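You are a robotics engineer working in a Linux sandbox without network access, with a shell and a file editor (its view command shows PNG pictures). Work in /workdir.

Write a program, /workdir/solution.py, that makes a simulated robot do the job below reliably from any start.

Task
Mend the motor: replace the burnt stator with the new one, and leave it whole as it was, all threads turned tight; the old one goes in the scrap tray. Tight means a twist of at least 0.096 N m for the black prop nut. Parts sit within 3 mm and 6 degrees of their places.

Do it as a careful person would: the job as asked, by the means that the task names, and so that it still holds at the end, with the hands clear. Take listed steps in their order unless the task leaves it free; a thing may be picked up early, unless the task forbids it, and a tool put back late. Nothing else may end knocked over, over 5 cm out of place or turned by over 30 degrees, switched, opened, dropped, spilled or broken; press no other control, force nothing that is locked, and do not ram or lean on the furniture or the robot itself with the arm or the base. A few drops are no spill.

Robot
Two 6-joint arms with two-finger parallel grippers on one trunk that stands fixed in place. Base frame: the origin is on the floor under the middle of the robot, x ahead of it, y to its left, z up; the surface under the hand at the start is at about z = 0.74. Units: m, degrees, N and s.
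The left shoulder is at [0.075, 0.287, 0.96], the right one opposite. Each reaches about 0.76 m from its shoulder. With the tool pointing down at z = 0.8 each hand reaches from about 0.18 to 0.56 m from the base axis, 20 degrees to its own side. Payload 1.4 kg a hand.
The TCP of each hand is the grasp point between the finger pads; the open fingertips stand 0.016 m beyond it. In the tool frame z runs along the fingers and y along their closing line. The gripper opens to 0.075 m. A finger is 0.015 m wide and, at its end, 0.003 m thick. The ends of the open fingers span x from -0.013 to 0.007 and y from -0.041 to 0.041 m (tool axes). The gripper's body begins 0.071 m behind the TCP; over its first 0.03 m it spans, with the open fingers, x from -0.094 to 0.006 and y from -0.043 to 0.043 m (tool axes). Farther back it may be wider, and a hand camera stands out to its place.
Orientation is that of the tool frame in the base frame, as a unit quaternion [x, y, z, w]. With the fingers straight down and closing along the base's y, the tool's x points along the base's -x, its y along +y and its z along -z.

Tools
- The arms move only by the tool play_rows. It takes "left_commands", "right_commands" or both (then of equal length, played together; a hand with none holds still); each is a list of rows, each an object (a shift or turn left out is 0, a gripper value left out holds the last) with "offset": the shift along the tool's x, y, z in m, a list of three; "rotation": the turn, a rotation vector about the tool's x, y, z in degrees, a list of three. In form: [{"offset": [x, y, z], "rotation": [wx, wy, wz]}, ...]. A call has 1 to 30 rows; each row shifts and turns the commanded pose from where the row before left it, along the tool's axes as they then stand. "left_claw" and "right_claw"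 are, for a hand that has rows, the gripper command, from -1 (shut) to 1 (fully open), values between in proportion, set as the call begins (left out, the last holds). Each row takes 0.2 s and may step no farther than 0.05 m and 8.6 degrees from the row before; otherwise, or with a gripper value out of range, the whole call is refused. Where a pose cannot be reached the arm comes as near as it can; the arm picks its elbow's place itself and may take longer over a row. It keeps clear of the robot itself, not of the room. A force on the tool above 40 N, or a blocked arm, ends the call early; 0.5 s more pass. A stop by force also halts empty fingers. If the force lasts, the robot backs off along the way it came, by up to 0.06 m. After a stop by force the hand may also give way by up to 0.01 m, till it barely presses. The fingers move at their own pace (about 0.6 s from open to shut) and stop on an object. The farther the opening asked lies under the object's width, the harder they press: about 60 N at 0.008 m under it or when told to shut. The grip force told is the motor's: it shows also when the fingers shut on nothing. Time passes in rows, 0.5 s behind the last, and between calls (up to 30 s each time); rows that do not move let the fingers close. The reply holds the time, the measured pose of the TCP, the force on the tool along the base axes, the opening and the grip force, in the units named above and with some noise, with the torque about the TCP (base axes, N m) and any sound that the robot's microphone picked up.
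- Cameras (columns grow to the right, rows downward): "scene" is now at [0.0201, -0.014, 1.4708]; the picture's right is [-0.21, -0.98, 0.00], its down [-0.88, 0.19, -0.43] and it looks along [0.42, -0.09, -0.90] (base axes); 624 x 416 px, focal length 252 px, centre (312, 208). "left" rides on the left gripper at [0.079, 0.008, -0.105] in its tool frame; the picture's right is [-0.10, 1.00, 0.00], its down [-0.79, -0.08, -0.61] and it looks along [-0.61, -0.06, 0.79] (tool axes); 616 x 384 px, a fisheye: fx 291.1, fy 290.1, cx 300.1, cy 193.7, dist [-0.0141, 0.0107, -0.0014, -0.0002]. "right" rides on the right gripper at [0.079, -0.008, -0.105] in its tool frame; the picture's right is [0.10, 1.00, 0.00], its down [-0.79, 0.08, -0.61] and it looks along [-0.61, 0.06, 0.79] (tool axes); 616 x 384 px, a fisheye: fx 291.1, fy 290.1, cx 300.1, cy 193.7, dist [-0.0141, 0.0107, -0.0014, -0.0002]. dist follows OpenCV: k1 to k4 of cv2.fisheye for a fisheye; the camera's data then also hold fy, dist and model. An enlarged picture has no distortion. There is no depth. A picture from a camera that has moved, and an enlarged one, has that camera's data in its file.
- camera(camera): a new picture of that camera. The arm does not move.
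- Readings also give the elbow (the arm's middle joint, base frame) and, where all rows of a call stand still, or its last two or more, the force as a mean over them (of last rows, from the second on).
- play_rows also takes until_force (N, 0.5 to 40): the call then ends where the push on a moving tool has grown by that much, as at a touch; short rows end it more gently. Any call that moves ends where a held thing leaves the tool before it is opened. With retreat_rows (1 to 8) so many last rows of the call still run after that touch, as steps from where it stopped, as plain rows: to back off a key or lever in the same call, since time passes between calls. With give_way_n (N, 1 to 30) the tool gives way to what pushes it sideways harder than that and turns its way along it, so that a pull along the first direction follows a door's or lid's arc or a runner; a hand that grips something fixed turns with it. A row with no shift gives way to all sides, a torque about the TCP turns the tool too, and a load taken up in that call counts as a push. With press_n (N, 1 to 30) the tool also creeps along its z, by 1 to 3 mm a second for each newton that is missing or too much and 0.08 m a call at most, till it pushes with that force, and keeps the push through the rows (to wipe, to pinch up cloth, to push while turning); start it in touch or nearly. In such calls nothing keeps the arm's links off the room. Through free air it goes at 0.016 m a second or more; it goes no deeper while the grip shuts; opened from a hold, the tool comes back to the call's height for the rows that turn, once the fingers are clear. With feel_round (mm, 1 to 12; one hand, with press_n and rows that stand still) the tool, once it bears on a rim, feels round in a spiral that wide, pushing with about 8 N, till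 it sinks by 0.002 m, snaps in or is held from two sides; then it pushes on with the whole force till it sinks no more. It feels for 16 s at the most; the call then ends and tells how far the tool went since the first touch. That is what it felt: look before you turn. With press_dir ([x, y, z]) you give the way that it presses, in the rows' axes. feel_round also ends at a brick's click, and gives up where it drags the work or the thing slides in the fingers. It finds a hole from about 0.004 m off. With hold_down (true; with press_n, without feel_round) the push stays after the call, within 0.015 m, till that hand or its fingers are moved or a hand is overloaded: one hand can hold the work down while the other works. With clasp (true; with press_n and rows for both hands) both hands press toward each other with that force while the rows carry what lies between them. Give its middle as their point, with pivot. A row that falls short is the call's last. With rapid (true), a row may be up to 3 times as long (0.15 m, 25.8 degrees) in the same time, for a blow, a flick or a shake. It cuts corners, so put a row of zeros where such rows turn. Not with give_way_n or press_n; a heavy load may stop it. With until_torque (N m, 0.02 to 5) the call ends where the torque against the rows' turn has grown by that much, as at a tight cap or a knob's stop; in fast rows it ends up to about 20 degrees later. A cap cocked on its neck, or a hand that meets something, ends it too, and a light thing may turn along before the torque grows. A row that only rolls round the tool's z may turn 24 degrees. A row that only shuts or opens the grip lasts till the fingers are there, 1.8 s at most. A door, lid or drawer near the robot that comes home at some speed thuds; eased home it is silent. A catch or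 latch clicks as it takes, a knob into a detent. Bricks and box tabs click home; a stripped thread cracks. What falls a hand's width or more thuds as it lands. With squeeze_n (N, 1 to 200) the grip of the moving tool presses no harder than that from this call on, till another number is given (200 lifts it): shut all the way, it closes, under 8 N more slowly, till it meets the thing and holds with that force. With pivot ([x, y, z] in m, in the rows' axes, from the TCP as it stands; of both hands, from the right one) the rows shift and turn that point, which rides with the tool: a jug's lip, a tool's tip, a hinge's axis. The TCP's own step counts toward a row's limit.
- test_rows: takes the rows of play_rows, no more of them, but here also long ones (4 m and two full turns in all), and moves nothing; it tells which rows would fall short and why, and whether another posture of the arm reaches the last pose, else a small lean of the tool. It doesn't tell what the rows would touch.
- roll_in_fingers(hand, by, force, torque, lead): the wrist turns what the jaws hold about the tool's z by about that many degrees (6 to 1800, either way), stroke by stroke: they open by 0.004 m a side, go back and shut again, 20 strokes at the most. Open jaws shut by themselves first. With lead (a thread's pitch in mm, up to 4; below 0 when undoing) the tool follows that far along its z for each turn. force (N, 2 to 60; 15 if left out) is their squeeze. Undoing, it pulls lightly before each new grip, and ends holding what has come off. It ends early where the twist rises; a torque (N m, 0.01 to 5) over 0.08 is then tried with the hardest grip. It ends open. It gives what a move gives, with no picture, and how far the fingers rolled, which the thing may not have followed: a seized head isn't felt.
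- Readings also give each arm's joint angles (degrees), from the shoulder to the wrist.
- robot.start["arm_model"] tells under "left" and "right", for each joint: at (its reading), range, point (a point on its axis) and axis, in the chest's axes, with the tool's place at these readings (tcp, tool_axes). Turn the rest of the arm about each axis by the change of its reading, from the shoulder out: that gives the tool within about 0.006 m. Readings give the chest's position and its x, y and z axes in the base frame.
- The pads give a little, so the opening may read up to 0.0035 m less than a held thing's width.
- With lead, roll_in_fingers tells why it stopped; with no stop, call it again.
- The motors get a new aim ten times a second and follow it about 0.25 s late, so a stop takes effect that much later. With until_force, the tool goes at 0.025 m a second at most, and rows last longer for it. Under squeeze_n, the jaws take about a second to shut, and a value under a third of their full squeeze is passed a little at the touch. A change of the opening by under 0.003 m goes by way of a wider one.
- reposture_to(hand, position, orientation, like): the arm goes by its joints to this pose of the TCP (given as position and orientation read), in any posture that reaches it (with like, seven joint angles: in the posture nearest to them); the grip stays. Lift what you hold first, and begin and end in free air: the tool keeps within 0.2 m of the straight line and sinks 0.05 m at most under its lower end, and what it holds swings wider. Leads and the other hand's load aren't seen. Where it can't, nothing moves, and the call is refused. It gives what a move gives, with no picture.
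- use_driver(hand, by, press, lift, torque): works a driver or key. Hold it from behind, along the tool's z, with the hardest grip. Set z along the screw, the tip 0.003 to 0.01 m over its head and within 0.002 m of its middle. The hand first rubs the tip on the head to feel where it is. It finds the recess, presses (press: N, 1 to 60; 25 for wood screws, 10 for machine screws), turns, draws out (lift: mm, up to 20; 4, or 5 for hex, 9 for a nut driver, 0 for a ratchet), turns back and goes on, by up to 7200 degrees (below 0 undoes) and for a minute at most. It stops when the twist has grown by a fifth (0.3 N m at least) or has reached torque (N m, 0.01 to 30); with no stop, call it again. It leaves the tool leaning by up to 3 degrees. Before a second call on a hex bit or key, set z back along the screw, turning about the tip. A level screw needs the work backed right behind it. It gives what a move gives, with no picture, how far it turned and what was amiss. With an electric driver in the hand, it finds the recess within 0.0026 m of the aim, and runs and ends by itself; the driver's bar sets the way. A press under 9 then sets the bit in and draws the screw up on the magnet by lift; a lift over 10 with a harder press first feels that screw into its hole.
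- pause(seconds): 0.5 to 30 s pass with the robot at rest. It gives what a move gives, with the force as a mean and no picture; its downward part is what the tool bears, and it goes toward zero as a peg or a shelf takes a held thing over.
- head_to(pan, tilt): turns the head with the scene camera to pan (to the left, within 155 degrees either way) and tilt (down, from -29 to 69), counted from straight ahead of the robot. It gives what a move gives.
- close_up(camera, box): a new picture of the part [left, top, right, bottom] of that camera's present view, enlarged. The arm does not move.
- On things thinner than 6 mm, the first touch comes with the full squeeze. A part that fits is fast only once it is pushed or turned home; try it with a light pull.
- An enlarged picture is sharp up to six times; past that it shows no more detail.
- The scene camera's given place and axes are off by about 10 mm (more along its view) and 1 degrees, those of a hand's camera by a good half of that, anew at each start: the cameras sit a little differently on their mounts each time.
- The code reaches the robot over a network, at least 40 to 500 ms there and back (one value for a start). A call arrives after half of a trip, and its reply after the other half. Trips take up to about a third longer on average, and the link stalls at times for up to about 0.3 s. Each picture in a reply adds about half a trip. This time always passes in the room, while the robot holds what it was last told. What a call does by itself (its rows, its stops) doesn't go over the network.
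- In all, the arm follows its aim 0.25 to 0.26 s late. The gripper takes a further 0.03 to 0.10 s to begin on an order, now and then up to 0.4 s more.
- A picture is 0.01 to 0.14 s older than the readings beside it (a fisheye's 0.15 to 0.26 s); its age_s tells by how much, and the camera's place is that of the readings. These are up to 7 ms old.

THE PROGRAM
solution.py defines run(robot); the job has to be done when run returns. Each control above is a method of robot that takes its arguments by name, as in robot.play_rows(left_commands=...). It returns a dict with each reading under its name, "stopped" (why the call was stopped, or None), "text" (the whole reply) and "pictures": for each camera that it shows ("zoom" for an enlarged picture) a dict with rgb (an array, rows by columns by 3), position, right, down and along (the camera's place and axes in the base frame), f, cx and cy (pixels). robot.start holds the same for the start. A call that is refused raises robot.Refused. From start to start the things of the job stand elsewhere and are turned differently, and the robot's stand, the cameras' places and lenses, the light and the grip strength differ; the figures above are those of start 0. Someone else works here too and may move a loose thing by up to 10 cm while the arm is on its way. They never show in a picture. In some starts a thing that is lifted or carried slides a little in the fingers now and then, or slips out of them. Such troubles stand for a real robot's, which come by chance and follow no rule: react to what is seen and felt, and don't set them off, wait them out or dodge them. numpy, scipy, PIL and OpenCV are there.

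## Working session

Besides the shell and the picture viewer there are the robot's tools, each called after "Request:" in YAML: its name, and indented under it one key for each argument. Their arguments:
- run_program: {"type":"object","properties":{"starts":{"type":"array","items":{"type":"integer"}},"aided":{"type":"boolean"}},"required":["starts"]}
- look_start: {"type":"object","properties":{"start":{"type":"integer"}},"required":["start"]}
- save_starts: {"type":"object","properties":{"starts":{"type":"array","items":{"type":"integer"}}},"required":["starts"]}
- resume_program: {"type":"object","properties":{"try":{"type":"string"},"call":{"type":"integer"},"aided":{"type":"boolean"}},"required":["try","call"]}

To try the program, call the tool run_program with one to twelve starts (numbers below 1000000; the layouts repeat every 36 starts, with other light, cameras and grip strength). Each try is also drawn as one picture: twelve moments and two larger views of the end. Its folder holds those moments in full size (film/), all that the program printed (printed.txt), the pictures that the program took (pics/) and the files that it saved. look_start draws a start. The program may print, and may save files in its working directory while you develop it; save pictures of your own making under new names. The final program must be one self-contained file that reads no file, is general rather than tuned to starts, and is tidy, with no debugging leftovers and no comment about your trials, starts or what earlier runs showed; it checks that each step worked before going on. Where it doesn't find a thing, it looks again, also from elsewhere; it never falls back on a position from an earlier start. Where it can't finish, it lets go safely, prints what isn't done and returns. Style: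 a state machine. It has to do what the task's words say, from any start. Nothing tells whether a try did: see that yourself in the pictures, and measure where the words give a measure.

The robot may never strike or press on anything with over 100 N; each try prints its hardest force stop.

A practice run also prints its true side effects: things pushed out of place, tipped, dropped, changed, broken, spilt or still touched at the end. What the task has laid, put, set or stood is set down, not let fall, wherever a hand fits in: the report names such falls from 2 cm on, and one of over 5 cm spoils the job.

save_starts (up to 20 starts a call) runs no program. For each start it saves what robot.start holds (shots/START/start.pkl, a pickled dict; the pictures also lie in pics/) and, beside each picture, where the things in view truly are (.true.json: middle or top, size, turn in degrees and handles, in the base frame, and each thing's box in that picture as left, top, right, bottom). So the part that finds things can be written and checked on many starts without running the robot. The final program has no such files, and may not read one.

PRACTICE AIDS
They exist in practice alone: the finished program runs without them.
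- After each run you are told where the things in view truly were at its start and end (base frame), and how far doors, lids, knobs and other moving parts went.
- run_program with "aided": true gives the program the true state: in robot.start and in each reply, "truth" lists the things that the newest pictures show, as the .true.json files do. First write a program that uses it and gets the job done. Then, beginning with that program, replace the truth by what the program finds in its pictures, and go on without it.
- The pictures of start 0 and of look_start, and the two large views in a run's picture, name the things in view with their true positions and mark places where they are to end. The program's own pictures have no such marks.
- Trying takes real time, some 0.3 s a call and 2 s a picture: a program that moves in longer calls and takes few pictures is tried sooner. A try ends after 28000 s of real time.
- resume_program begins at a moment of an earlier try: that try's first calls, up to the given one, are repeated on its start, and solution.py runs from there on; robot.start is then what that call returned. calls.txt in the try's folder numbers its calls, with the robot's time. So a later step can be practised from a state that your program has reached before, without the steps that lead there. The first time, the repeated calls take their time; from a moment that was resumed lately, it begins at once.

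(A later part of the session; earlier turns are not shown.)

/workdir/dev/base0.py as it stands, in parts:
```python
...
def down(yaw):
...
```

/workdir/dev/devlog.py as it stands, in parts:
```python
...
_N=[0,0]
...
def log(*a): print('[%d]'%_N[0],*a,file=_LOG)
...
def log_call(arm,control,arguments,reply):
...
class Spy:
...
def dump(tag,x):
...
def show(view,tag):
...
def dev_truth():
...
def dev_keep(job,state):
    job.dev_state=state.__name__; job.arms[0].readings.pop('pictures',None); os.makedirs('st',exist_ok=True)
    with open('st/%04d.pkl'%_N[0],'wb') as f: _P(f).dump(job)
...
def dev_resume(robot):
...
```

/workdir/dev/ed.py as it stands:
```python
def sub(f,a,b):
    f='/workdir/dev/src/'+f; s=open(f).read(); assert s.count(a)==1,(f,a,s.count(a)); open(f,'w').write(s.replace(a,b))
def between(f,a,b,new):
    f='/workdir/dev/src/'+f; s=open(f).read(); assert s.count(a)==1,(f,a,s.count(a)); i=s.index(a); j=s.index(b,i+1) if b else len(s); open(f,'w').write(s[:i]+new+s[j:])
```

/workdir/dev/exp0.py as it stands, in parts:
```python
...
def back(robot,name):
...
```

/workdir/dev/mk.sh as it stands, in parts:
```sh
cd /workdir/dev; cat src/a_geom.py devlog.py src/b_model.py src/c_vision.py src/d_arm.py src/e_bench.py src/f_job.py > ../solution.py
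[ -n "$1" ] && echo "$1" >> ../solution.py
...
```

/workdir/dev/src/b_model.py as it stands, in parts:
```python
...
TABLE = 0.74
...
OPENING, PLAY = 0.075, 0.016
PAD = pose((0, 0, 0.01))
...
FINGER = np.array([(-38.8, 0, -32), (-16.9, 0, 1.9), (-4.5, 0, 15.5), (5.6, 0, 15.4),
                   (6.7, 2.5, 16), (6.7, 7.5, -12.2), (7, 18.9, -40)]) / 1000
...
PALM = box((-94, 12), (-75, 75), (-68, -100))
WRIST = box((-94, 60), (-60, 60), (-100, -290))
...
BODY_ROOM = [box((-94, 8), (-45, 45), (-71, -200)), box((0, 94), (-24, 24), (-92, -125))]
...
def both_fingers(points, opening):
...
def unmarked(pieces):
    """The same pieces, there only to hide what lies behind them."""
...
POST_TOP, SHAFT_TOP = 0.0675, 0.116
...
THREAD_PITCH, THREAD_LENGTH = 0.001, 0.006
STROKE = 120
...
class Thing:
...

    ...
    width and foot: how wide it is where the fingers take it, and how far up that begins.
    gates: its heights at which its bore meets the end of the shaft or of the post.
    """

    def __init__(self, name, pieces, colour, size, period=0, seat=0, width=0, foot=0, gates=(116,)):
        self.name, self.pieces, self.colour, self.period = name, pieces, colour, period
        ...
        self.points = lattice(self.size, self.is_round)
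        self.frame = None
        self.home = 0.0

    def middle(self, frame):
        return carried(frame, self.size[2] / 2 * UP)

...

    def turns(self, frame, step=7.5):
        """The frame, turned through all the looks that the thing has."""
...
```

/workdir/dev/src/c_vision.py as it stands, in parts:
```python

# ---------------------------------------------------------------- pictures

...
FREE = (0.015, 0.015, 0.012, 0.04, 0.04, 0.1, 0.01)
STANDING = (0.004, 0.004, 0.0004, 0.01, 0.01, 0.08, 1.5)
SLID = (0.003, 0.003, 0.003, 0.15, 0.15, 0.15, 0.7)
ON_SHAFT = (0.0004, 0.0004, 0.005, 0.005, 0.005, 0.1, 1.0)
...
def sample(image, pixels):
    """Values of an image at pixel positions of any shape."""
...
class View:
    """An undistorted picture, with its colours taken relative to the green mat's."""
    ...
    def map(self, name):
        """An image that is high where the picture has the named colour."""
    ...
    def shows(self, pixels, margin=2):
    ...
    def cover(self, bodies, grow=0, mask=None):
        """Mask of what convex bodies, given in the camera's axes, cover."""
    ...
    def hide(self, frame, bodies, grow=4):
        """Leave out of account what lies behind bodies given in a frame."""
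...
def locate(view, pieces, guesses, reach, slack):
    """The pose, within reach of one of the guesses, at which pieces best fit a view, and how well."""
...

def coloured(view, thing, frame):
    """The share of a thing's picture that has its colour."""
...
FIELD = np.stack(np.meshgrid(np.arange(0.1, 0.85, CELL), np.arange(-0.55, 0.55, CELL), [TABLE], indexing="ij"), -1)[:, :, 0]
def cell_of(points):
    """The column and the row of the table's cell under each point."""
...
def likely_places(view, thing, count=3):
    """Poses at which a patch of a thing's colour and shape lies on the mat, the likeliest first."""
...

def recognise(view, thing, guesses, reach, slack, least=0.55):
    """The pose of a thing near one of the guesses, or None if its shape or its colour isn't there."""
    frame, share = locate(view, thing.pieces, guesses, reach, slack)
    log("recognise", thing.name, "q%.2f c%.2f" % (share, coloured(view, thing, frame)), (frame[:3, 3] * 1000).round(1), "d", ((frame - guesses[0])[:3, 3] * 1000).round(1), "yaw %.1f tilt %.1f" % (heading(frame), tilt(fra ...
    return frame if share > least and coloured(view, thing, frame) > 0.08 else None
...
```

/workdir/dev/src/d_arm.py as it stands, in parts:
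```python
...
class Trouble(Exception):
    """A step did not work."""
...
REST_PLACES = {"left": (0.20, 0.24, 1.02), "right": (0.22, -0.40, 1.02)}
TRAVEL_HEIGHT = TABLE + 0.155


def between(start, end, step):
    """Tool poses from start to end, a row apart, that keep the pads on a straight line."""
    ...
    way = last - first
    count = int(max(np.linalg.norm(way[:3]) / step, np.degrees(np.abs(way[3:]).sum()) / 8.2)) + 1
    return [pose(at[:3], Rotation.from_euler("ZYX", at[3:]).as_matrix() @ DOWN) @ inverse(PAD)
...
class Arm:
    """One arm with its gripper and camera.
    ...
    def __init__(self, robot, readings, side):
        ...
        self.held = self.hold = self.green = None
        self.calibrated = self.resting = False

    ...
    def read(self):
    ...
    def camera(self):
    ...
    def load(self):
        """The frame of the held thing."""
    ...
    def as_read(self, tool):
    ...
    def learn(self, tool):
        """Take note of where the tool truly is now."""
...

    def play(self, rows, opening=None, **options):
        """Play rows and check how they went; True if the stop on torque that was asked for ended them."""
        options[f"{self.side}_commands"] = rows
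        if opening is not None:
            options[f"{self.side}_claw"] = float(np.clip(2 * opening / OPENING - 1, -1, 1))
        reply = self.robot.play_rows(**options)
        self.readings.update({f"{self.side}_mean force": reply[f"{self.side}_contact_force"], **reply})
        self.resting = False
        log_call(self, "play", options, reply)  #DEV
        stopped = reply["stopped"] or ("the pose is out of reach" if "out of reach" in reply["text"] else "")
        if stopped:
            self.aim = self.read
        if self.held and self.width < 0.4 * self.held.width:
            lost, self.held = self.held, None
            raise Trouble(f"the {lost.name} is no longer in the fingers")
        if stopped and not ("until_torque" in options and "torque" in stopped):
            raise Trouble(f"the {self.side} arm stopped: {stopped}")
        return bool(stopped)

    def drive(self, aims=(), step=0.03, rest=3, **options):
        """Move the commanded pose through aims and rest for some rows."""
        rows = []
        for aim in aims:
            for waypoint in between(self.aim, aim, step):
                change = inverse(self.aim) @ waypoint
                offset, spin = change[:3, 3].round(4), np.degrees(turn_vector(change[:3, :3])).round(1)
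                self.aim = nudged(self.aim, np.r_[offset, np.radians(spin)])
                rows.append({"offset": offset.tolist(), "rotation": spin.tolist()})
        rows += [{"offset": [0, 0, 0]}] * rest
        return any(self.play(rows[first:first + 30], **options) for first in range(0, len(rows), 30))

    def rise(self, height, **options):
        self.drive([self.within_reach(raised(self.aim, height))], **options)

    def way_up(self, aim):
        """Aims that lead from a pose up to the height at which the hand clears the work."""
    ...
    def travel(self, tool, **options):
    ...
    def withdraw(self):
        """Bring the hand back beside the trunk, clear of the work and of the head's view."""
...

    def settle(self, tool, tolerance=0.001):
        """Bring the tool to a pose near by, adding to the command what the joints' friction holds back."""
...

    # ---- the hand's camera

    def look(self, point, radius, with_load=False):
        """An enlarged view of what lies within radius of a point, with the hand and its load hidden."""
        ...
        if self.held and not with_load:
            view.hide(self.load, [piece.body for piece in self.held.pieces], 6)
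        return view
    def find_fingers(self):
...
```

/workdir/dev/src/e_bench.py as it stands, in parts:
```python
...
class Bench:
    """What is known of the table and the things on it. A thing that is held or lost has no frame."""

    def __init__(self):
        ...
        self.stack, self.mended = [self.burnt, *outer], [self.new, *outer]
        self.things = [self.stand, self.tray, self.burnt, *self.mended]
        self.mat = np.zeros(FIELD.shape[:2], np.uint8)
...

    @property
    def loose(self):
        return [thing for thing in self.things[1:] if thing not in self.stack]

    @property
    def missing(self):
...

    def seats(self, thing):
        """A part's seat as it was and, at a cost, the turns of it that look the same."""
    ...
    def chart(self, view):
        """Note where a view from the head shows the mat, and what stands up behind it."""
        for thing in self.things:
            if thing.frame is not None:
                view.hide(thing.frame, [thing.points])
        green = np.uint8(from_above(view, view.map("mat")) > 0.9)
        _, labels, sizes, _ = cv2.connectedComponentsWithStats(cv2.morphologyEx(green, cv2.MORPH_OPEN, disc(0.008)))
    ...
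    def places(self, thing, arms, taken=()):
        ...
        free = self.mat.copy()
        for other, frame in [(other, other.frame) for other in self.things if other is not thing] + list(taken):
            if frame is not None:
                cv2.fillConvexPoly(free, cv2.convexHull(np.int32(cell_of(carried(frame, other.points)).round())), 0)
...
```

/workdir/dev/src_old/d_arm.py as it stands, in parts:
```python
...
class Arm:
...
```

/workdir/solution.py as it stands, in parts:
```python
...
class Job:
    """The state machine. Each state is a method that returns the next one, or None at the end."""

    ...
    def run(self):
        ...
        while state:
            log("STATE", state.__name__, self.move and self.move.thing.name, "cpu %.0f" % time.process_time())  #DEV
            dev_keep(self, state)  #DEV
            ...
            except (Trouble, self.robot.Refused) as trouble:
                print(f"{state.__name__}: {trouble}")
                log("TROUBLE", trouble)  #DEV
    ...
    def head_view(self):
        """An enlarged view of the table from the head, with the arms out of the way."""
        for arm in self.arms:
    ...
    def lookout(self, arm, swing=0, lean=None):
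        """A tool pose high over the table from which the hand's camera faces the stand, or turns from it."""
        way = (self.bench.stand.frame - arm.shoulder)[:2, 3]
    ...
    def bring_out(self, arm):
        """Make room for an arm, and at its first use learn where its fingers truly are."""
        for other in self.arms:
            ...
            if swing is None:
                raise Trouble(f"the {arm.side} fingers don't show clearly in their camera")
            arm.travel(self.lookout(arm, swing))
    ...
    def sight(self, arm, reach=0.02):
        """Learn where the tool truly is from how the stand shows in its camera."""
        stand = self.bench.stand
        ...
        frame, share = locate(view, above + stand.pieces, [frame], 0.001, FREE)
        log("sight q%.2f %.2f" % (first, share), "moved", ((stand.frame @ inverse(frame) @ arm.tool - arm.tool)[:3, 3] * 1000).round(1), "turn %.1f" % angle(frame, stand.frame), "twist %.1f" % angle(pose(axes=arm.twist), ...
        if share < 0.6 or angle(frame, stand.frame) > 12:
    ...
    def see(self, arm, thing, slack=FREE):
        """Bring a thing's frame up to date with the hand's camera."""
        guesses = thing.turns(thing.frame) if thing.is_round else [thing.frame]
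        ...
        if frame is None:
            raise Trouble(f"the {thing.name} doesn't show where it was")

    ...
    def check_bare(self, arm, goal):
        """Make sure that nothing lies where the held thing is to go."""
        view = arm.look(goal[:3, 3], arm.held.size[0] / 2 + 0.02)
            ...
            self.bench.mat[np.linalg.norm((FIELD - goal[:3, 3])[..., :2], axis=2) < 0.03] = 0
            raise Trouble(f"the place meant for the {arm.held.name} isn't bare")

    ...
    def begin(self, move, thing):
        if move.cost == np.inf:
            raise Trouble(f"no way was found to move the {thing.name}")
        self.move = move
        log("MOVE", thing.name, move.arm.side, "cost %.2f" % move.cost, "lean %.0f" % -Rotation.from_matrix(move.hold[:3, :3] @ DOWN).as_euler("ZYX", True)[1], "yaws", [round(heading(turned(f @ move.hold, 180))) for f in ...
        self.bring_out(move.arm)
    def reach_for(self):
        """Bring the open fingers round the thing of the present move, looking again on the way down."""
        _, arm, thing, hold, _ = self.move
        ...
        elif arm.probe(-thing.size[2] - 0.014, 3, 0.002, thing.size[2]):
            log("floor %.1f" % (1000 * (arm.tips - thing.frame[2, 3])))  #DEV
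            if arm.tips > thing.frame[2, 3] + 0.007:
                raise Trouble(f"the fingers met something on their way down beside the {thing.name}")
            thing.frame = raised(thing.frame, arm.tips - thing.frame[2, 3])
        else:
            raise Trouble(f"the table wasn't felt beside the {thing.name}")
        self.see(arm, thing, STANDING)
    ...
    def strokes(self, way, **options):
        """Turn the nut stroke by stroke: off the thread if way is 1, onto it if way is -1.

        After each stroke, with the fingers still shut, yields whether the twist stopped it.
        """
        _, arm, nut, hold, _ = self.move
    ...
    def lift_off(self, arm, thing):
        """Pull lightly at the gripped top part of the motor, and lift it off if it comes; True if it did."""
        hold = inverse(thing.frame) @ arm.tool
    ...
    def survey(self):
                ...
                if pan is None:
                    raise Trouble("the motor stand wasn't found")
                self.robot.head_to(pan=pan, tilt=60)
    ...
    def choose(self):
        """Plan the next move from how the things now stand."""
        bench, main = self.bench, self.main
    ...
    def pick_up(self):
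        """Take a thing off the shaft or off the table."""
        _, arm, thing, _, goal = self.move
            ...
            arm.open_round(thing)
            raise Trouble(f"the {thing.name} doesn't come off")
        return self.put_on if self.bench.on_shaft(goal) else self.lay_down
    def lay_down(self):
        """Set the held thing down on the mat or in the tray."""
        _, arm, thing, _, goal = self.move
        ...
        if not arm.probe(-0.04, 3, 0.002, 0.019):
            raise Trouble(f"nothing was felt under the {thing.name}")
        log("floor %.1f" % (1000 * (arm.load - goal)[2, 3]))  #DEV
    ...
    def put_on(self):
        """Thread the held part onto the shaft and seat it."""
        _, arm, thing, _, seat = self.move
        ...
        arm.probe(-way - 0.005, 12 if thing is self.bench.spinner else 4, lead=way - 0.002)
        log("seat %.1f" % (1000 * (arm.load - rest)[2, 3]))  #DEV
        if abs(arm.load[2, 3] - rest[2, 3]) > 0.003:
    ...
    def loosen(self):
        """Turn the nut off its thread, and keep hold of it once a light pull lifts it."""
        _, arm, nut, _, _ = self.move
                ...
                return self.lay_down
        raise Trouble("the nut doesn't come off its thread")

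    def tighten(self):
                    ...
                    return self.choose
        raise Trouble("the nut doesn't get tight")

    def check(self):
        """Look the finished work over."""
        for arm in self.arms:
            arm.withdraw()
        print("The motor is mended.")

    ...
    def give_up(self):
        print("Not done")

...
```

```bash
cd /workdir/dev; cp -r src src_v1; cat > /tmp/e.py <<'E'
from ed import *
# ---- model
sub('b_model.py','''    gates: its heights at which its bore meets the end of the shaft or of the post.
''','''    gates: its heights at which its bore meets the end of the shaft or of the post.
    home: how it was turned on the old motor. known: whether it still stands at its frame.
    doubts: how often in a row the hand's camera has looked for it in vain.
''')
sub('b_model.py','''        self.frame = None
        self.home = 0.0
''','''        self.frame = pose((TABLE + self.seat) * UP)
        self.home, self.known, self.doubts = None, False, 0
''')
sub('b_model.py','''    def middle(self, frame):''','''    @property
    def bodies(self):
        return [piece.body for piece in self.pieces]

    def middle(self, frame):''')
# ---- vision
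between('c_vision.py','def coloured(','CELL = ','''def coloured(view, thing, frame, colour, level=0.15):
    """The share of a thing's picture that has a colour."""
    inside = view.cover([carried(inverse(view.camera) @ frame, body) for body in thing.bodies]) > view.hidden
    return (view.map(colour)[inside] > level).sum() / max(inside.sum(), 1)


''')
between('c_vision.py','def recognise(',None,'''def recognise(view, thing, guesses, reach, slack, least=0.62):
    """The pose of a thing near one of the guesses and how well it fits, or (None, 0) if it isn't there."""
    frame, share = locate(view, thing.pieces, guesses, reach, slack)
    log("recognise", thing.name, "q%.2f c%.2f" % (share, coloured(view, thing, frame, thing.colour)), (frame[:3, 3] * 1000).round(1), "d", ((frame - guesses[0])[:3, 3] * 1000).round(1), "yaw %.1f tilt %.1f" % (heading(frame), tilt(frame))); show(view, thing.name); dev_case(view, thing.name, guesses, reach, slack, frame)  #DEV
    return (frame, share) if share > least and coloured(view, thing, frame, thing.colour) > 0.08 else (None, 0)


def find(view, thing, least):
    """The pose of a thing that may lie anywhere on the mat, or None."""
    matches = [recognise(view, thing, thing.turns(guess) if thing.is_round else [guess], 0.012, FREE, least)
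               for guess in likely_places(view, thing)]
    frame, _ = max(matches, key=lambda match: match[1], default=(None, 0))
    if frame is None:
        return None
    eye = view.camera[:3, 3]
    ray = frame[:3, 3] - eye
    return pose(eye + ray * (TABLE - eye[2]) / ray[2], rot("z", heading(frame)))
''')
# ---- arm
between('d_arm.py','    def play(','    def rise(','''    def play(self, rows, opening=None, **options):
        """Play rows and check how they went; True if the stop on torque that was asked for ended them."""
        options[f"{self.side}_commands"] = rows
        if opening is not None:
            options[f"{self.side}_claw"] = float(np.clip(2 * opening / OPENING - 1, -1, 1))
            self.shut = opening == 0
        reply = self.robot.play_rows(**options)
        self.readings.update({f"{self.side}_mean force": reply[f"{self.side}_contact_force"], **reply})
        self.resting = False
        self.snapped |= "snap" in reply["text"]
        log_call(self, "play", options, reply)  #DEV
        stopped = reply["stopped"] or ("the pose is out of reach" if "out of reach" in reply["text"] else "")
        if stopped:
            self.aim = self.read
        if self.held and self.width < 0.7 * self.held.width:
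            lost, self.held = self.held, None
            lost.frame = levelled(self.load)
            raise Trouble(f"the {lost.name} is no longer in the fingers")
        if stopped and not ("until_torque" in options and "torque" in stopped):
            raise Trouble(f"the {self.side} arm stopped: {stopped}")
        return bool(stopped)

    def drive(self, aims=(), step=0.03, rest=3, wait=0, **options):
        """Wait for some rows, move the commanded pose through aims, and rest for some rows."""
        rows = [STILL] * wait
        for aim in aims:
            for waypoint in between(self.aim, aim, step, 20 if options.get("rapid") else 8.2):
                change = inverse(self.aim) @ waypoint
                offset, spin = change[:3, 3].round(4), np.degrees(turn_vector(change[:3, :3])).round(1)
                self.aim = nudged(self.aim, np.r_[offset, np.radians(spin)])
                rows.append({"offset": offset.tolist(), "rotation": spin.tolist()})
        rows += [STILL] * rest
        return any(self.play(rows[first:first + 30], **options) for first in range(0, len(rows), 30))

''')
sub('d_arm.py','def between(start, end, step):','def between(start, end, step, degrees):')
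sub('d_arm.py','.sum()) / 8.2))','.sum()) / degrees))')
sub('d_arm.py','''TRAVEL_HEIGHT = TABLE + 0.155
''','''TRAVEL_HEIGHT = TABLE + 0.155
STILL = {"offset": [0, 0, 0]}
''')
sub('d_arm.py','self.calibrated = self.resting = False','self.calibrated = self.resting = self.shut = self.snapped = False')
between('d_arm.py','    def settle(','    # ---- the hand','''    def settle(self, tool, aside=0.001, height=0.001):
        """Bring the tool to a pose near by, adding to the command what the joints' friction holds back."""
        aim = self.as_read(tool)
        if distance(aim, self.read) < 0.003 and abs((aim - self.read)[2, 3]) < 0.007:
            aim = pose((self.aim - self.read)[:3, 3]) @ aim
        for count in range(7):
            error = ((tool - self.tool) @ PAD)[:3, 3]
            level = abs(error[2]) < height
            if level and np.hypot(*error[:2]) < aside and (count or angle(tool, self.tool) < 1.5):
                return
            if count:
                aim = pose(error * (0.6, 0.6, 0 if level else 0.9)) @ aim
            self.drive([aim], step=0.008, rest=2)
            if np.linalg.norm((self.aim - self.read)[:3, 3]) > 0.01:
                self.drive([self.read])
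                raise Trouble(f"something is in the way of the {self.side} hand")

    def probe(self, way, force, step=0.0015, lead=0.0, over=None, free=None):
        """Creep up by way, or down if it is negative; True if that force held the hand back and it eased off.

        The first lead of the way is gone in one move. With over, the tool is kept above that pose.
        free is the push that is read without any touch.
        """
        sign, start = np.sign(way), self.read[2, 3]
        free = self.push if free is None else free
        stride = max(lead, step)
        while sign * (self.read[2, 3] - start) < abs(way):
            height = self.read[2, 3]
            aside = np.zeros(2) if over is None else 0.4 * ((over - self.tool) @ PAD)[:2, 3]
            self.drive([pose((*aside, sign * stride)) @ self.aim], step=0.004, rest=2)
            lag = (self.read - self.aim)[2, 3]
            stuck = sign * (self.read[2, 3] - height) < stride - 0.3 * step
            if sign * (free - self.push) > (force if stuck else force + 3) or abs(lag) > 0.015:
                self.drive([raised(self.aim, lag)], rest=2)
                return True
            stride = step
        return False

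    def shut_on(self, thing, squeeze=200):
        self.drive(rest=2, opening=0, squeeze_n=squeeze)
        if abs(self.width - thing.width) > 0.0018:
            raise Trouble(f"the fingers shut to {self.width * 1000:.1f} mm, which is not the {thing.name}'s width")

    def take(self, thing):
        """Note that the shut fingers now carry the thing."""
        self.held, self.hold, thing.known = thing, inverse(thing.frame) @ self.tool, False

    def let_go(self):
        if self.held:
            self.held.frame, self.held.known = levelled(self.load), True
            self.held = None
        self.drive(rest=1, opening=self.width + PLAY)

''')
sub('d_arm.py','[piece.body for piece in self.held.pieces]','self.held.bodies')
# ---- bench
sub('e_bench.py','''"""What is known of the table and the things on it. A thing that is held or lost has no frame."""''','''"""What is known of the table and the things on it."""''')
between('e_bench.py','        self.things = [','    def seats(','''        # Things that are easily told apart come first, so that they aren't taken for the others.
        self.things = [self.stand, self.tray, self.spinner, self.new, self.collar, self.propeller, self.bell,
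                       self.burnt, self.nut]
        for part in self.stack:
            part.known = True
        self.mat = np.zeros(FIELD.shape[:2], np.uint8)
        self.walls = np.zeros((0, 3))

    @property
    def known(self):
        return [thing for thing in self.things if thing.known]

    @property
    def scrapped(self):
        return self.burnt.known and self.burnt not in self.stack and self.in_tray(self.burnt.frame)

    def found(self, thing, frame):
        """Note where a thing stands now, turned no more than its looks demand; what it bears has gone along."""
        change = wrapped(heading(frame) - heading(thing.frame), thing.period) if thing.period else 0
        frame = pose(frame[:3, 3], rot("z", heading(thing.frame) + change))
        borne = self.stack if thing is self.stand else [self.burnt] if thing is self.tray and self.scrapped else []
        for part in borne:
            part.frame = frame @ inverse(thing.frame) @ part.frame
        thing.frame, thing.known = frame, True

    def unstack(self):
        """Note that the top part has come off the shaft, and how it was turned on the old motor."""
        part = self.stack.pop()
        if part.home is None:
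            part.home = heading(inverse(self.stand.frame) @ part.frame)
            self.new.home = self.burnt.home

    def seat(self, part):
        return raised(turned(self.stand.frame, part.home or 0), part.seat)

    def standoff(self, part):
        """How far a part on the shaft stands above its seat."""
        return part.frame[2, 3] - TABLE - part.seat

    def sits_well(self, part):
        if part is self.nut:
            return self.standoff(part) < THREAD_LENGTH + 0.002
        askew = wrapped(heading(inverse(self.seat(part)) @ part.frame), part.period) if part.period else 0
        return self.standoff(part) < 0.0016 and abs(askew) < 4

''')
between('e_bench.py','''        for thing in self.things:
            if thing.frame is not None:
                view.hide''','        green = np.uint8(from','''        for thing in self.known:
            view.hide(thing.frame, [thing.points])
''')
between('e_bench.py','        for other, frame in [(other','        room = ','''        for other, frame in [(other, other.frame) for other in self.known if other is not thing] + list(taken):
            cv2.fillConvexPoly(free, cv2.convexHull(np.int32(cell_of(carried(frame, other.points)).round())), 0)
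''')
sub('e_bench.py','''for other in self.things
                                           if other is not thing and other.frame is not None])''','''for other in self.known
                                           if other is not thing])''')
E
PYTHONPATH=. python3 /tmp/e.py
cat >> devlog.py <<'E'
def dev_case(view,name,guesses,reach,slack,frame):
    with open('cases.pkl','ab') as f: pickle.dump((_N[0],name,view.camera,view.green,cv2.imencode('.png',view.hidden)[1],guesses,reach,slack,frame),f)
E
cat > src/f_job.py <<'E'


# ---------------------------------------------------------------- the job

# The nut counts as tight from 0.096 N m; it is turned to well over that, as the readings are rough.
NUT_TORQUE = 0.22
NUT_SQUEEZE = 40
MOST_STROKES = round(1.6 * THREAD_LENGTH / THREAD_PITCH * 360 / STROKE)
FEELING_STEPS = 0.0014 * np.array([(0, 0), (0, 0), (1, 0), (-1, 0), (0, 1), (0, -1)])
MOST_TROUBLES = 20


class Job:
    """The state machine. Each state is a method that returns the next one, or None at the end."""

    def __init__(self, robot):
        self.robot, self.bench = robot, Bench()
        readings = dict(robot.start)
        self.arms = [Arm(robot, readings, side) for side in ("right", "left")]
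        self.head = View(robot.start["pictures"]["scene"])
        self.move, self.troubles = NO_MOVE, 0
        self.tight = False

    def run(self):
        state = self.survey
        state = getattr(self, getattr(self, "dev_state", "survey"))  #DEV
        while state:
            log("STATE", state.__name__, self.move.thing and self.move.thing.name, "cpu %.0f" % time.process_time())  #DEV
            dev_keep(self, state)  #DEV
            try:
                state = state()
            except (Trouble, self.robot.Refused) as trouble:
                print(f"{state.__name__}: {trouble}")
                log("TROUBLE", trouble)  #DEV
                self.troubles += 1
                if self.troubles >= DEV_TROUBLES: return  #DEV
                state = self.recover if self.troubles < MOST_TROUBLES else self.give_up

    @property
    def main(self):
        """The arm that works on the motor."""
        return min(self.arms, key=lambda arm: distance(arm.shoulder, self.bench.stand.frame))

    @property
    def carrier(self):
        return next((arm for arm in self.arms if arm.held), None)

    @property
    def missing(self):
        held = [arm.held for arm in self.arms]
        return [thing for thing in self.bench.things if not thing.known and thing not in held]

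    # ---- looking

    def head_view(self):
        """An enlarged view of the table from the head, with the arms out of the way."""
        for arm in self.arms:
            arm.withdraw()
        corners = self.head.pixels(carried(inverse(self.head.camera), box((180, 800), (-400, 350), (1000 * TABLE,))))
        part = np.clip([corners.min(axis=0), corners.max(axis=0)], 0, self.head.size).astype(int).ravel().tolist()
        view = View(self.robot.close_up(camera="scene", box=part)["pictures"]["zoom"])
        for arm in self.arms:
            view.hide(arm.read, [np.vstack([PALM, *both_fingers(FINGER, OPENING)]), WRIST, *BODY_ROOM], 20)
        return view

    def search(self, view, things):
        """Look in a view for things whose place isn't known."""
        bench = self.bench
        for thing in things:
            if thing is not bench.stand:
                for other in bench.known:
                    view.hide(other.frame, other.bodies)
            frame = find(view, thing, 0.4 if thing is bench.stand else 0.78)
            if frame is not None:
                bench.found(thing, frame)

    def lookout(self, arm, swing=0, lean=None):
        """A tool pose high over the table from which the hand's camera faces the stand, or turns from it."""
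        way = (self.bench.stand.frame - arm.shoulder)[:2, 3]
        short = max(np.linalg.norm(way) - 0.34, 0.11)
        lean = np.degrees(np.arctan2(short + 0.08, 0.27)) - 37 if lean is None else lean
        return pose((*(self.bench.stand.frame[:2, 3] - short * unit(way)), TABLE + 0.2),
                    tool_axes(np.degrees(np.arctan2(way[1], way[0])) + swing, lean))

    def bring_out(self, arm):
        """Make room for an arm, and at its first use learn where its fingers truly are."""
        for other in self.arms:
            if other is not arm:
                other.withdraw()
        if arm.calibrated:
            return
        for swing in (0, 30, -30):
            arm.travel(self.lookout(arm, swing), opening=OPENING)
            arm.green = arm.look(self.bench.stand.frame[:3, 3], 0.2).green
            if arm.find_fingers():
                self.sight(arm, 0.07)
                arm.calibrated = True
                return
        raise Trouble(f"the {arm.side} fingers don't show clearly in their camera")

    def sight(self, arm, reach=0.02):
        """Learn where the tool truly is from how the stand shows in its camera."""
        stand = self.bench.stand
        view = arm.look(carried(stand.frame, 0.05 * UP), 0.085)
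        above = self.bench.pieces_above(stand)
        frame, share = locate(view, unmarked(above) + stand.pieces, [stand.frame], reach, FREE)
        first = share  #DEV
        frame, share = locate(view, above + stand.pieces, [frame], 0.001, FREE)
        log("sight q%.2f %.2f" % (first, share), "moved", ((stand.frame @ inverse(frame) @ arm.tool - arm.tool)[:3, 3] * 1000).round(1), "turn %.1f" % angle(frame, stand.frame), "twist %.1f" % angle(pose(axes=arm.twist), np.eye(4))); show(view, "sight"); dev_case(view, "sight", [stand.frame], reach, [(t.name, t.frame) for t in self.bench.stack], frame)  #DEV
        if share < 0.65 or angle(frame, stand.frame) > (7 if arm.calibrated else 15):
            stand.known = False
            raise Trouble("the motor stand doesn't show where it was")
        arm.learn(stand.frame @ inverse(frame) @ arm.tool)
        view.camera = arm.camera
        return view

    def see(self, arm, thing, slack=FREE):
        """Bring a thing's frame up to date with the hand's camera."""
        bench = self.bench
        if thing in bench.stack:
            view = self.sight(arm)
            view.hide(thing.frame, [piece.body for piece in bench.pieces_above(thing)], 2)
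            frame, _ = recognise(view, thing, thing.turns(thing.frame), 0.003, ON_SHAFT)
        else:
            view = arm.look(thing.middle(thing.frame), min(thing.size[0] * 0.7, 0.06) + 0.022)
            guesses = thing.turns(thing.frame) if thing.is_round else [thing.frame]
            frame, _ = recognise(view, thing, guesses, 1.5 * slack[0], slack)
            thing.known = frame is not None
        if frame is None:
            thing.doubts += 1
            raise Trouble(f"the {thing.name} doesn't show where it was")
        thing.frame, thing.doubts = levelled(frame), 0
        if thing in bench.stack:
            thing.frame[:2, 3] = bench.stand.frame[:2, 3]

    def check_grip(self, arm, just_taken=False):
        """Learn how the held thing sits in the fingers, where it may have slid; True if it shows there."""
        thing = arm.held
        view = arm.look(thing.middle(arm.load), 0.04, with_load=True)
        frame, share = recognise(view, thing, [arm.load], 0.005, STANDING)
        if share < 0.72 or not just_taken and distance(frame, arm.load) > 0.0006:
            log("SLID")  #DEV
            guesses = [turned(arm.tool @ PAD, tip, "y") @ inverse(arm.hold @ PAD) for tip in (0, 12, -12, 24, -24)]
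            slid, slid_share = recognise(view, thing, guesses, 0.008, SLID)
            frame = slid if slid_share >= share else frame
        if frame is not None:
            arm.hold = inverse(frame) @ arm.tool
        log("hold", ((arm.hold @ PAD)[:3, 3] * 1000).round(1), Rotation.from_matrix(arm.hold[:3, :3] @ DOWN).as_euler("ZYX", True).round(1))  #DEV
        return frame is not None

    def check_bare(self, arm, goal):
        """Make sure that nothing lies where the held thing is to go."""
        view = arm.look(goal[:3, 3], arm.held.size[0] / 2 + 0.02)
        pixels = view.pixels(carried(inverse(view.camera) @ goal, arm.held.points * (1, 1, 0)))
        pixels = pixels[view.shows(pixels) & (sample(view.hidden, pixels) == 0)]
        log("bare", len(pixels), (sample(view.map("mat"), pixels) < 0.5).sum())  #DEV
        if (sample(view.map("mat"), pixels) < 0.5).sum() > 0.15 * len(pixels):
            self.bench.mat[np.linalg.norm((FIELD - goal[:3, 3])[..., :2], axis=2) < 0.03] = 0
            raise Trouble(f"the place meant for the {arm.held.name} isn't bare")

    # ---- steps that several states share

    def begin(self, move, thing):
        if move.cost == np.inf:
            raise Trouble(f"no way was found to move the {thing.name}")
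        self.move = move
        log("MOVE", thing.name, move.arm.side, "cost %.2f" % move.cost, "lean %.0f" % -Rotation.from_matrix(move.hold[:3, :3] @ DOWN).as_euler("ZYX", True)[1], "yaws", [round(heading(turned(f @ move.hold, 180))) for f in (thing.frame, move.goal) if f is not None], "goal", move.goal[:3, 3], round(heading(move.goal)))  #DEV
        self.bring_out(move.arm)

    def reach_for(self):
        """Bring the open fingers round the thing of the present move, looking again on the way down."""
        _, arm, thing, hold, _ = self.move
        arm.travel(raised(thing.frame @ hold, thing.size[2] + 0.02), opening=thing.width + PLAY)
        self.see(arm, thing)
        arm.settle(raised(thing.frame @ hold, thing.size[2] + 0.003), 0.003, 0.004)
        if thing in self.bench.stack:
            arm.settle(raised(thing.frame @ hold, 0.001), 0.003, 0.004)
        elif arm.probe(-thing.size[2] - 0.016, 3, 0.002, arm.tips - thing.frame[2, 3] - 0.005):
            log("floor %.1f" % (1000 * (arm.tips - thing.frame[2, 3])))  #DEV
            if arm.tips > thing.frame[2, 3] + 0.007:
                raise Trouble(f"the fingers met something on their way down beside the {thing.name}")
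            thing.frame = raised(thing.frame, arm.tips - thing.frame[2, 3])
            arm.rise(0.003, rest=2)
        else:
            raise Trouble(f"the table wasn't felt beside the {thing.name}")
        self.see(arm, thing, STANDING)
        arm.settle(thing.frame @ hold)

    def strokes(self, way, **options):
        """Turn the nut stroke by stroke: off the thread if way is 1, onto it if way is -1.

        After each stroke, with the fingers still shut, yields whether the twist stopped it.
        """
        _, arm, nut, hold, _ = self.move
        lead = way * THREAD_PITCH * STROKE / 360
        press = 0.001 * min(way, 0)

        def end(side):
            return turned(nut.frame, side * way * STROKE / 2) @ hold

        def swing_to(aim):
            arm.drive([aim], rest=2, wait=2 * arm.shut, opening=nut.width + PLAY, rapid=True)

        self.reach_for()
        swing_to(arm.as_read(end(1)))
        for count in range(MOST_STROKES):
            if count % 6 == 0:
                if arm.shut:
                    arm.let_go()
                self.see(arm, nut)
                finish = arm.as_read(end(1))
                swing_to(arm.as_read(end(-1)))
                self.sight(arm)
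                finish = raised(finish, -arm.as_read(end(-1))[2, 3])
            else:
                swing_to(start)
            arm.settle(end(-1), 0.0015, 0.002)
            start = raised(arm.aim, lead)
            arm.shut_on(nut, NUT_SQUEEZE)
            resisted = arm.drive([raised(arm.aim, press), raised(finish, arm.read[2, 3] + lead + press)], rest=2, **options)
            nut.frame = raised(nut.frame, 0 if resisted else lead)
            yield resisted

    def lift_off(self, arm, thing, pull, free):
        """Pull lightly at the gripped top part of the motor, and lift it off if it comes; True if it did."""
        hold = inverse(thing.frame) @ arm.tool
        if arm.probe(0.003, pull, 0.0012, 0.002, free=free):
            return False
        self.bench.unstack()
        thing.frame = arm.tool @ inverse(hold)
        arm.take(thing)
        self.leave_shaft(arm)
        self.check_grip(arm, just_taken=True)
        return True

    def leave_shaft(self, arm):
        arm.rise(max(TABLE + SHAFT_TOP + 0.012 - arm.load[2, 3], 0), step=0.006, opening=0, squeeze_n=200)

    # ---- states

    def survey(self):
        """Look from the head whether the things are still in their places, and find those that aren't."""
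        bench = self.bench
        view = self.head_view()
        for thing in bench.known:
            limit = 0.12 if thing in (bench.stand, bench.tray) else 0.7
            borne = thing in bench.stack or thing is bench.burnt and bench.scrapped
            thing.known = borne or coloured(view, thing, thing.frame, "mat", 0.5) < limit
        log("mat shares", {t.name[:5]: round(float(coloured(view, t, t.frame, "mat", 0.5)), 2) for t in bench.things if t not in bench.stack})  #DEV
        self.search(view, [thing for thing in self.missing if thing.doubts % 3 < 2])
        if not bench.stand.known:
            self.robot.head_to(pan=(20, -35, -10)[self.troubles % 3], tilt=62)
            self.head = View(self.robot.camera(camera="scene")["pictures"]["scene"])
            raise Trouble("the motor stand wasn't found")
        bench.chart(view)
        return self.look_around if self.missing else self.choose

    def look_around(self):
        """Look with the hands' cameras for what is still missing."""
        for arm in [self.carrier] if self.carrier else sorted(self.arms, key=lambda arm: arm is not self.main):
            self.bring_out(arm)
            for swing, lean in ((0, -15), (50, 5), (0, 15), (-50, 5)):
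                arm.travel(self.lookout(arm, swing, lean), opening=0)
                self.search(arm.look(carried(arm.camera, UP), 1), self.missing)
                if not self.missing:
                    return self.set_aside if arm.held else self.choose
        if self.carrier:
            return self.set_aside
        raise Trouble(f"the {self.missing[0].name} wasn't found")

    def choose(self):
        """Plan the next move from how the things now stand."""
        bench, main = self.bench, self.main
        self.bring_out(main)
        top = bench.stack[-1] if bench.stack else None
        stripping = bench.burnt in bench.stack
        if top is bench.nut and not self.tight:
            self.begin(bench.plan_strokes(main), top)
            return self.loosen if stripping or not bench.sits_well(top) else self.tighten
        if top not in (None, bench.burnt) and (stripping or not bench.sits_well(top)):
            thing, move = top, bench.plan_aside(main, top)
        elif not bench.scrapped:
            thing = bench.burnt
            move = bench.plan(thing, bench.tray_places(), [main] if stripping else self.arms, self.arms)
        elif bench.stack != bench.mended:
            thing = bench.mended[len(bench.stack)]
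            move = bench.plan(thing, bench.seats(thing), self.arms, [main])
        else:
            return self.check
        ready = move.arm and move.arm.calibrated
        self.begin(move, thing)
        return self.pick_up if ready else self.choose

    def pick_up(self):
        """Take a thing off the shaft or off the table."""
        _, arm, thing, _, goal = self.move
        self.reach_for()
        free = arm.push
        arm.shut_on(thing)
        if thing not in self.bench.stack:
            arm.take(thing)
            arm.rise(0.025, step=0.01)
            self.check_grip(arm, just_taken=True)
        elif not self.lift_off(arm, thing, 9 if thing is self.bench.spinner else 6.5, free):
            raise Trouble(f"the {thing.name} doesn't come off")
        return self.put_on if self.bench.on_shaft(goal) else self.lay_down

    def set_aside(self):
        """Choose a place on the mat for the held thing."""
        arm = self.carrier
        self.begin(self.bench.plan_aside(arm, arm.held), arm.held)
        return self.lay_down

    def lay_down(self):
        """Set the held thing down on the mat or in the tray."""
        _, arm, thing, _, goal = self.move
        tray = self.bench.tray
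        arm.travel(raised(goal, 0.07) @ arm.hold)
        if tray.known and self.bench.in_tray(goal):
            within = inverse(tray.frame) @ goal
            self.see(arm, tray)
            goal = tray.frame @ within
        else:
            self.check_bare(arm, goal)
        sure = self.check_grip(arm)
        arm.drive([arm.as_read(raised(goal, 0.03) @ arm.hold)], step=0.015)
        if not arm.probe(-0.05, 3, 0.002, 0.023 if sure else 0):
            raise Trouble(f"nothing was felt under the {thing.name}")
        log("floor %.1f" % (1000 * (arm.load - goal)[2, 3]))  #DEV
        arm.let_go()
        arm.rise(thing.size[2] + 0.015, step=0.01)
        self.see(arm, thing)
        return self.survey

    def put_on(self):
        """Thread the held part onto the shaft and seat it."""
        _, arm, part, _, seat = self.move
        bench = self.bench
        arm.travel(raised(seat, SHAFT_TOP + 0.014 - part.seat) @ arm.hold)
        for gate in part.gates:
            for step in FEELING_STEPS:
                entry = pose(levelled(arm.tool)[:3, :2] @ step) @ raised(seat, gate - part.seat)
                self.sight(arm)
                arm.settle(raised(entry, 0.008) @ arm.hold, 0.002, 0.003)
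                if not self.check_grip(arm):
                    raise Trouble(f"the {part.name} doesn't sit in the fingers as it was taken")
                self.sight(arm)
                arm.settle(raised(entry, 0.003) @ arm.hold, 0.0006, 0.002)
                dev_truth()  #DEV
                if not arm.probe((entry - arm.load)[2, 3] - 0.0035, 3, 0.0012, over=entry @ arm.hold):
                    break
                log("MISS")  #DEV
                arm.rise(0.011, step=0.005)
            else:
                raise Trouble(f"the {part.name} doesn't go onto the shaft")
        rest = raised(seat, THREAD_LENGTH if part is bench.nut else 0)
        way = (arm.load - rest)[2, 3]
        arm.snapped = False
        arm.probe(-way - 0.006, 12 if part is bench.spinner else 4, lead=way - 0.002)
        log("seat %.1f" % (1000 * (arm.load - rest)[2, 3]))  #DEV
        if (arm.load - rest)[2, 3] > 0.004:
            raise Trouble(f"the {part.name} stopped {(arm.load - rest)[2, 3] * 1000:.1f} mm above its seat")
        if part is bench.spinner and not arm.snapped:
            raise Trouble("the spinner wasn't heard to snap on")
        arm.let_go()
        part.frame = rest
        bench.stack.append(part)
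        arm.rise(part.size[2] + 0.015, step=0.01)
        self.see(arm, part)
        log("standoff %.1f" % (1000 * bench.standoff(part)), "yaw %.1f" % heading(inverse(bench.seat(part)) @ part.frame))  #DEV
        if not bench.sits_well(part):
            raise Trouble(f"the {part.name} doesn't sit as it should")
        return self.survey

    def loosen(self):
        """Turn the nut off its thread, and keep hold of it once a light pull lifts it."""
        _, arm, nut, _, _ = self.move
        free = arm.push
        for _ in self.strokes(1):
            if self.bench.standoff(nut) > THREAD_LENGTH - 0.0001 and self.lift_off(arm, nut, 5, free):
                return self.set_aside
        raise Trouble("the nut doesn't come off its thread")

    def tighten(self):
        """Turn the nut down till it resists with the wanted twist twice in a row, on its seat."""
        _, arm, nut, _, _ = self.move
        held_fast = 0
        for resisted in self.strokes(-1, until_torque=NUT_TORQUE):
            held_fast = held_fast + 1 if resisted else 0
            if held_fast == 2:
                arm.let_go()
                self.see(arm, nut)
                if self.bench.standoff(nut) > 0.001:
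                    raise Trouble(f"the nut binds {self.bench.standoff(nut) * 1000:.1f} mm above its seat")
                self.tight = True
                return self.survey
        raise Trouble("the nut doesn't get tight")

    def check(self):
        """Look the finished work over."""
        for arm in self.arms:
            arm.withdraw()
        print("The motor is mended.")

    def recover(self):
        """After a trouble, get the hand free of the work and look again."""
        bench, arm, thing = self.bench, self.carrier, self.move.thing
        if arm:
            if bench.on_shaft(arm.load):
                self.leave_shaft(arm)
            return self.look_around if self.missing else self.set_aside
        for arm in self.arms:
            if arm.shut:
                arm.let_go()
        if bench.stand.known and thing in self.missing and bench.on_shaft(thing.frame) and not thing.doubts:
            return self.look_at_shaft
        return self.survey

    def look_at_shaft(self):
        """See whether a part that was lost over the shaft has come to rest on it."""
        bench, (_, arm, part, _, _) = self.bench, self.move
        part.frame = raised(bench.seat(part), THREAD_LENGTH if part is bench.nut else 0)
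        arm.travel(self.lookout(arm), opening=OPENING)
        bench.stack.append(part)
        try:
            self.see(arm, part)
        except Trouble:
            bench.stack.pop()
            raise
        part.known = True
        return self.survey

    def give_up(self):
        print("Not done")


def run(robot):
    robot = Spy(robot)  #DEV
    if robot.start["t"] > 0: return dev_resume(robot)  #DEV
    Job(robot).run()
E
cat > x1.py <<'E'
DEV_TROUBLES=3
def _loosen(self):
    b=self.bench
    for k,_ in enumerate(self.strokes(1)):
        if k==1: break
    self.move.arm.let_go()
    b.stack[0]=b.new; b.new.frame,b.burnt.frame=b.burnt.frame,raised(b.tray.frame,.004)
    return self.choose
_loosen.__name__='loosen'; Job.loosen=_loosen
E
sh mk.sh "$(cat x1.py)"; python3 -m pyflakes ../solution.py 2>/dev/null | head
```

```text
(no output)
```

Request:
run_program:
  starts: [5,7,8,9]
  aided: true

```text
start 5: the program ran to its end; ended at 218 s after 125 calls; force stops 0; side effects: none; picture: runs/024_start5/film.png
truly, at the start (base frame, m): motor test stand middle [0.342, -0.168, 0.798], turned -132.0 degrees; stator middle [0.401, -0.006, 0.748], turned 19.0 degrees; motor bell middle [0.342, -0.168, 0.805], turned -132.0 degrees; long propeller middle [0.342, -0.168, 0.821], turned -42.0 degrees; orange collar middle [0.342, -0.168, 0.83], turned -132.0 degrees; black prop nut middle [0.342, -0.168, 0.841], turned -132.0 degrees; red spinner middle [0.342, -0.168, 0.858], turned -132.0 degrees; burnt stator middle [0.342, -0.168, 0.794], turned -132.0 degrees; scrap top [0.47, -0.09, 0.744], turned -145.0 degrees; motor leaflet middle [0.58, -0.313, 0.873], turned -139.0 degrees; scrap tray middle [0.47, -0.09, 0.752],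 turned -145.0 degrees; red motor arm middle [0.304, -0.505, 0.76], turned -45.0 degrees; silver motor arm middle [0.261, -0.549, 0.76], turned -45.0 degrees; silver motor arm middle [0.217, -0.593, 0.76], turned -45.0 degrees
truly, at the end (base frame, m): motor test stand middle [0.342, -0.168, 0.798], turned -132.0 degrees; stator middle [0.401, -0.006, 0.748], turned 19.0 degrees; motor bell middle [0.342, -0.168, 0.805], turned -132.0 degrees; long propeller middle [0.342, -0.168, 0.821], turned -42.0 degrees; orange collar middle [0.342, -0.168, 0.83], turned -132.0 degrees; black prop nut middle [0.342, -0.168, 0.841], turned -131.0 degrees; red spinner middle [0.342, -0.168, 0.858], turned -129.0 degrees; burnt stator middle [0.342, -0.168, 0.794], turned -132.0 degrees; scrap top [0.47, -0.09, 0.744], turned -145.0 degrees; red motor arm middle [0.304, -0.505, 0.76], turned -45.0 degrees; silver motor arm middle [0.261, -0.549, 0.76], turned -45.0 degrees; silver motor arm middle [0.217, -0.593, 0.76], turned -45.0 degrees; red motor arm middle [0.173, -0.637, 0.76], turned -45.0 degrees; blue flight controller middle [0.403, -0.612, 0.744], turned -135.0 degrees; green canopy middle [0.354, -0.676, 0.75], turned -135.0 degrees; motor leaflet middle [0.58, -0.313, 0.873], turned -139.0 degrees
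The motor is mended.

start 7: the program ran to its end; ended at 231 s after 133 calls; force stops 0; side effects: none; picture: runs/024_start7/film.png
truly, at the start (base frame, m): motor test stand middle [0.435, -0.15, 0.798], turned -142.0 degrees; stator middle [0.303, -0.102, 0.748], turned 53.0 degrees; motor bell middle [0.435, -0.15, 0.805], turned -142.0 degrees; long propeller middle [0.435, -0.15, 0.821], turned -52.0 degrees; orange collar middle [0.435, -0.15, 0.83], turned -142.0 degrees; black prop nut middle [0.435, -0.15, 0.841], turned -142.0 degrees; red spinner middle [0.435, -0.15, 0.858], turned -142.0 degrees; burnt stator middle [0.435, -0.15, 0.794], turned -142.0 degrees; scrap top [0.347, -0.013, 0.744], turned 139.0 degrees; scrap tray middle [0.347, -0.013, 0.752], turned 139.0 degrees; red motor arm middle [0.304, -0.434, 0.76], turned -45.0 degrees; motor leaflet middle [0.627, -0.279, 0.873], turned -122.0 degrees; silver motor arm middle [0.261, -0.478, 0.76], turned -45.0 degrees; blue flight controller middle [0.403, -0.542, 0.744], turned -135.0 degrees; silver motor arm middle [0.217, -0.522, 0.76], turned -45.0 degrees; green canopy middle [0.354, -0.605, 0.75], turned -135.0 degrees
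truly, at the end (base frame, m): motor test stand middle [0.435, -0.15, 0.798], turned -142.0 degrees; stator middle [0.303, -0.102, 0.748], turned 53.0 degrees; motor bell middle [0.435, -0.15, 0.805], turned -142.0 degrees; long propeller middle [0.435, -0.15, 0.821], turned -52.0 degrees; orange collar middle [0.435, -0.15, 0.83], turned -142.0 degrees; black prop nut middle [0.435, -0.15, 0.841], turned -140.0 degrees; red spinner middle [0.435, -0.15, 0.858], turned -138.0 degrees; burnt stator middle [0.435, -0.15, 0.794], turned -142.0 degrees; scrap top [0.347, -0.013, 0.744], turned 139.0 degrees; red motor arm middle [0.304, -0.434, 0.76], turned -45.0 degrees; silver motor arm middle [0.261, -0.478, 0.76], turned -45.0 degrees; silver motor arm middle [0.217, -0.522, 0.76], turned -45.0 degrees; red motor arm middle [0.173, -0.566, 0.76], turned -45.0 degrees; blue flight controller middle [0.403, -0.542, 0.744], turned -135.0 degrees; green canopy middle [0.354, -0.605, 0.75], turned -135.0 degrees; green power board middle [0.294, -0.665, 0.748], turned -135.0 degrees
The motor is mended.

start 8: the program ran to its end; ended at 229 s after 139 calls; force stops 0; side effects: none; picture: runs/024_start8/film.png
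truly, at the start (base frame, m): motor test stand middle [0.428, -0.083, 0.798], turned -136.0 degrees; stator middle [0.51, 0.033, 0.748], turned 61.0 degrees; motor bell middle [0.428, -0.083, 0.805], turned -136.0 degrees; long propeller middle [0.428, -0.083, 0.821], turned -46.0 degrees; orange collar middle [0.428, -0.083, 0.83], turned -136.0 degrees; black prop nut middle [0.428, -0.083, 0.841], turned -136.0 degrees; red spinner middle [0.428, -0.083, 0.858], turned -136.0 degrees; burnt stator middle [0.428, -0.083, 0.794], turned -136.0 degrees; scrap top [0.624, 0.09, 0.744], turned -135.0 degrees; red motor arm middle [0.41, -0.47, 0.76], turned -45.0 degrees; scrap tray middle [0.624, 0.09, 0.752], turned -135.0 degrees
truly, at the end (base frame, m): motor test stand middle [0.428, -0.083, 0.798], turned -136.0 degrees; stator middle [0.51, 0.033, 0.748], turned 61.0 degrees; motor bell middle [0.428, -0.083, 0.805], turned -136.0 degrees; long propeller middle [0.428, -0.083, 0.821], turned -46.0 degrees; black prop nut middle [0.428, -0.083, 0.841], turned -132.0 degrees; red spinner middle [0.485, -0.244, 0.75], turned -178.0 degrees; burnt stator middle [0.428, -0.083, 0.794], turned -136.0 degrees; scrap top [0.624, 0.09, 0.744], turned -135.0 degrees; red motor arm middle [0.41, -0.47, 0.76], turned -45.0 degrees; motor leaflet middle [0.774, -0.267, 0.873], turned -127.0 degrees; silver motor arm middle [0.367, -0.514, 0.76], turned -45.0 degrees; blue flight controller middle [0.509, -0.577, 0.744], turned -135.0 degrees; scrap tray middle [0.624, 0.09, 0.752], turned -135.0 degrees; silver motor arm middle [0.323, -0.557, 0.76], turned -45.0 degrees; green canopy middle [0.46, -0.641, 0.75], turned -135.0 degrees; red motor arm middle [0.279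, -0.601, 0.76], turned -45.0 degrees
pick_up: something is in the way of the right hand
pick_up: something is in the way of the right hand
pick_up: something is in the way of the right hand

start 9: the program ran to its end; ended at 40 s after 19 calls; force stops 0; side effects: none; picture: runs/024_start9/film.png
truly, at the start (base frame, m): motor test stand middle [0.446, -0.219, 0.798], turned -139.0 degrees; stator middle [0.295, -0.185, 0.748], turned 155.0 degrees; motor bell middle [0.446, -0.219, 0.805], turned -139.0 degrees; long propeller middle [0.446, -0.219, 0.821], turned -49.0 degrees; orange collar middle [0.446, -0.219, 0.83], turned -139.0 degrees; black prop nut middle [0.446, -0.219, 0.841], turned -139.0 degrees; red spinner middle [0.446, -0.219, 0.858], turned -139.0 degrees; burnt stator middle [0.446, -0.219, 0.794], turned -139.0 degrees; scrap top [0.4, -0.064, 0.744], turned -172.0 degrees; red motor arm middle [0.304, -0.505, 0.76], turned -45.0 degrees; scrap tray middle [0.4, -0.064, 0.752], turned -172.0 degrees; silver motor arm middle [0.261, -0.549, 0.76], turned -45.0 degrees; silver motor arm middle [0.217, -0.593, 0.76], turned -45.0 degrees; motor leaflet middle [0.662, -0.272, 0.873], turned -136.0 degrees; blue flight controller middle [0.403, -0.612, 0.744], turned -135.0 degrees
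truly, at the end (base frame, m): motor test stand middle [0.446, -0.219, 0.798], turned -139.0 degrees; stator middle [0.295, -0.185, 0.748], turned 155.0 degrees; motor bell middle [0.446, -0.219, 0.805], turned -139.0 degrees; long propeller middle [0.446, -0.219, 0.821], turned -49.0 degrees; orange collar middle [0.446, -0.219, 0.83], turned -139.0 degrees; black prop nut middle [0.446, -0.219, 0.841], turned -139.0 degrees; red spinner middle [0.446, -0.219, 0.858], turned -139.0 degrees; burnt stator middle [0.446, -0.219, 0.794], turned -139.0 degrees; scrap top [0.4, -0.064, 0.744], turned -172.0 degrees; scrap tray middle [0.4, -0.064, 0.752], turned -172.0 degrees; red motor arm middle [0.304, -0.505, 0.76], turned -45.0 degrees; motor leaflet middle [0.662, -0.272, 0.873], turned -136.0 degrees; silver motor arm middle [0.261, -0.549, 0.76], turned -45.0 degrees; blue flight controller middle [0.403, -0.612, 0.744], turned -135.0 degrees
choose: the motor stand doesn't show where it was
choose: the motor stand doesn't show where it was
choose: the motor stand doesn't show where it was
```

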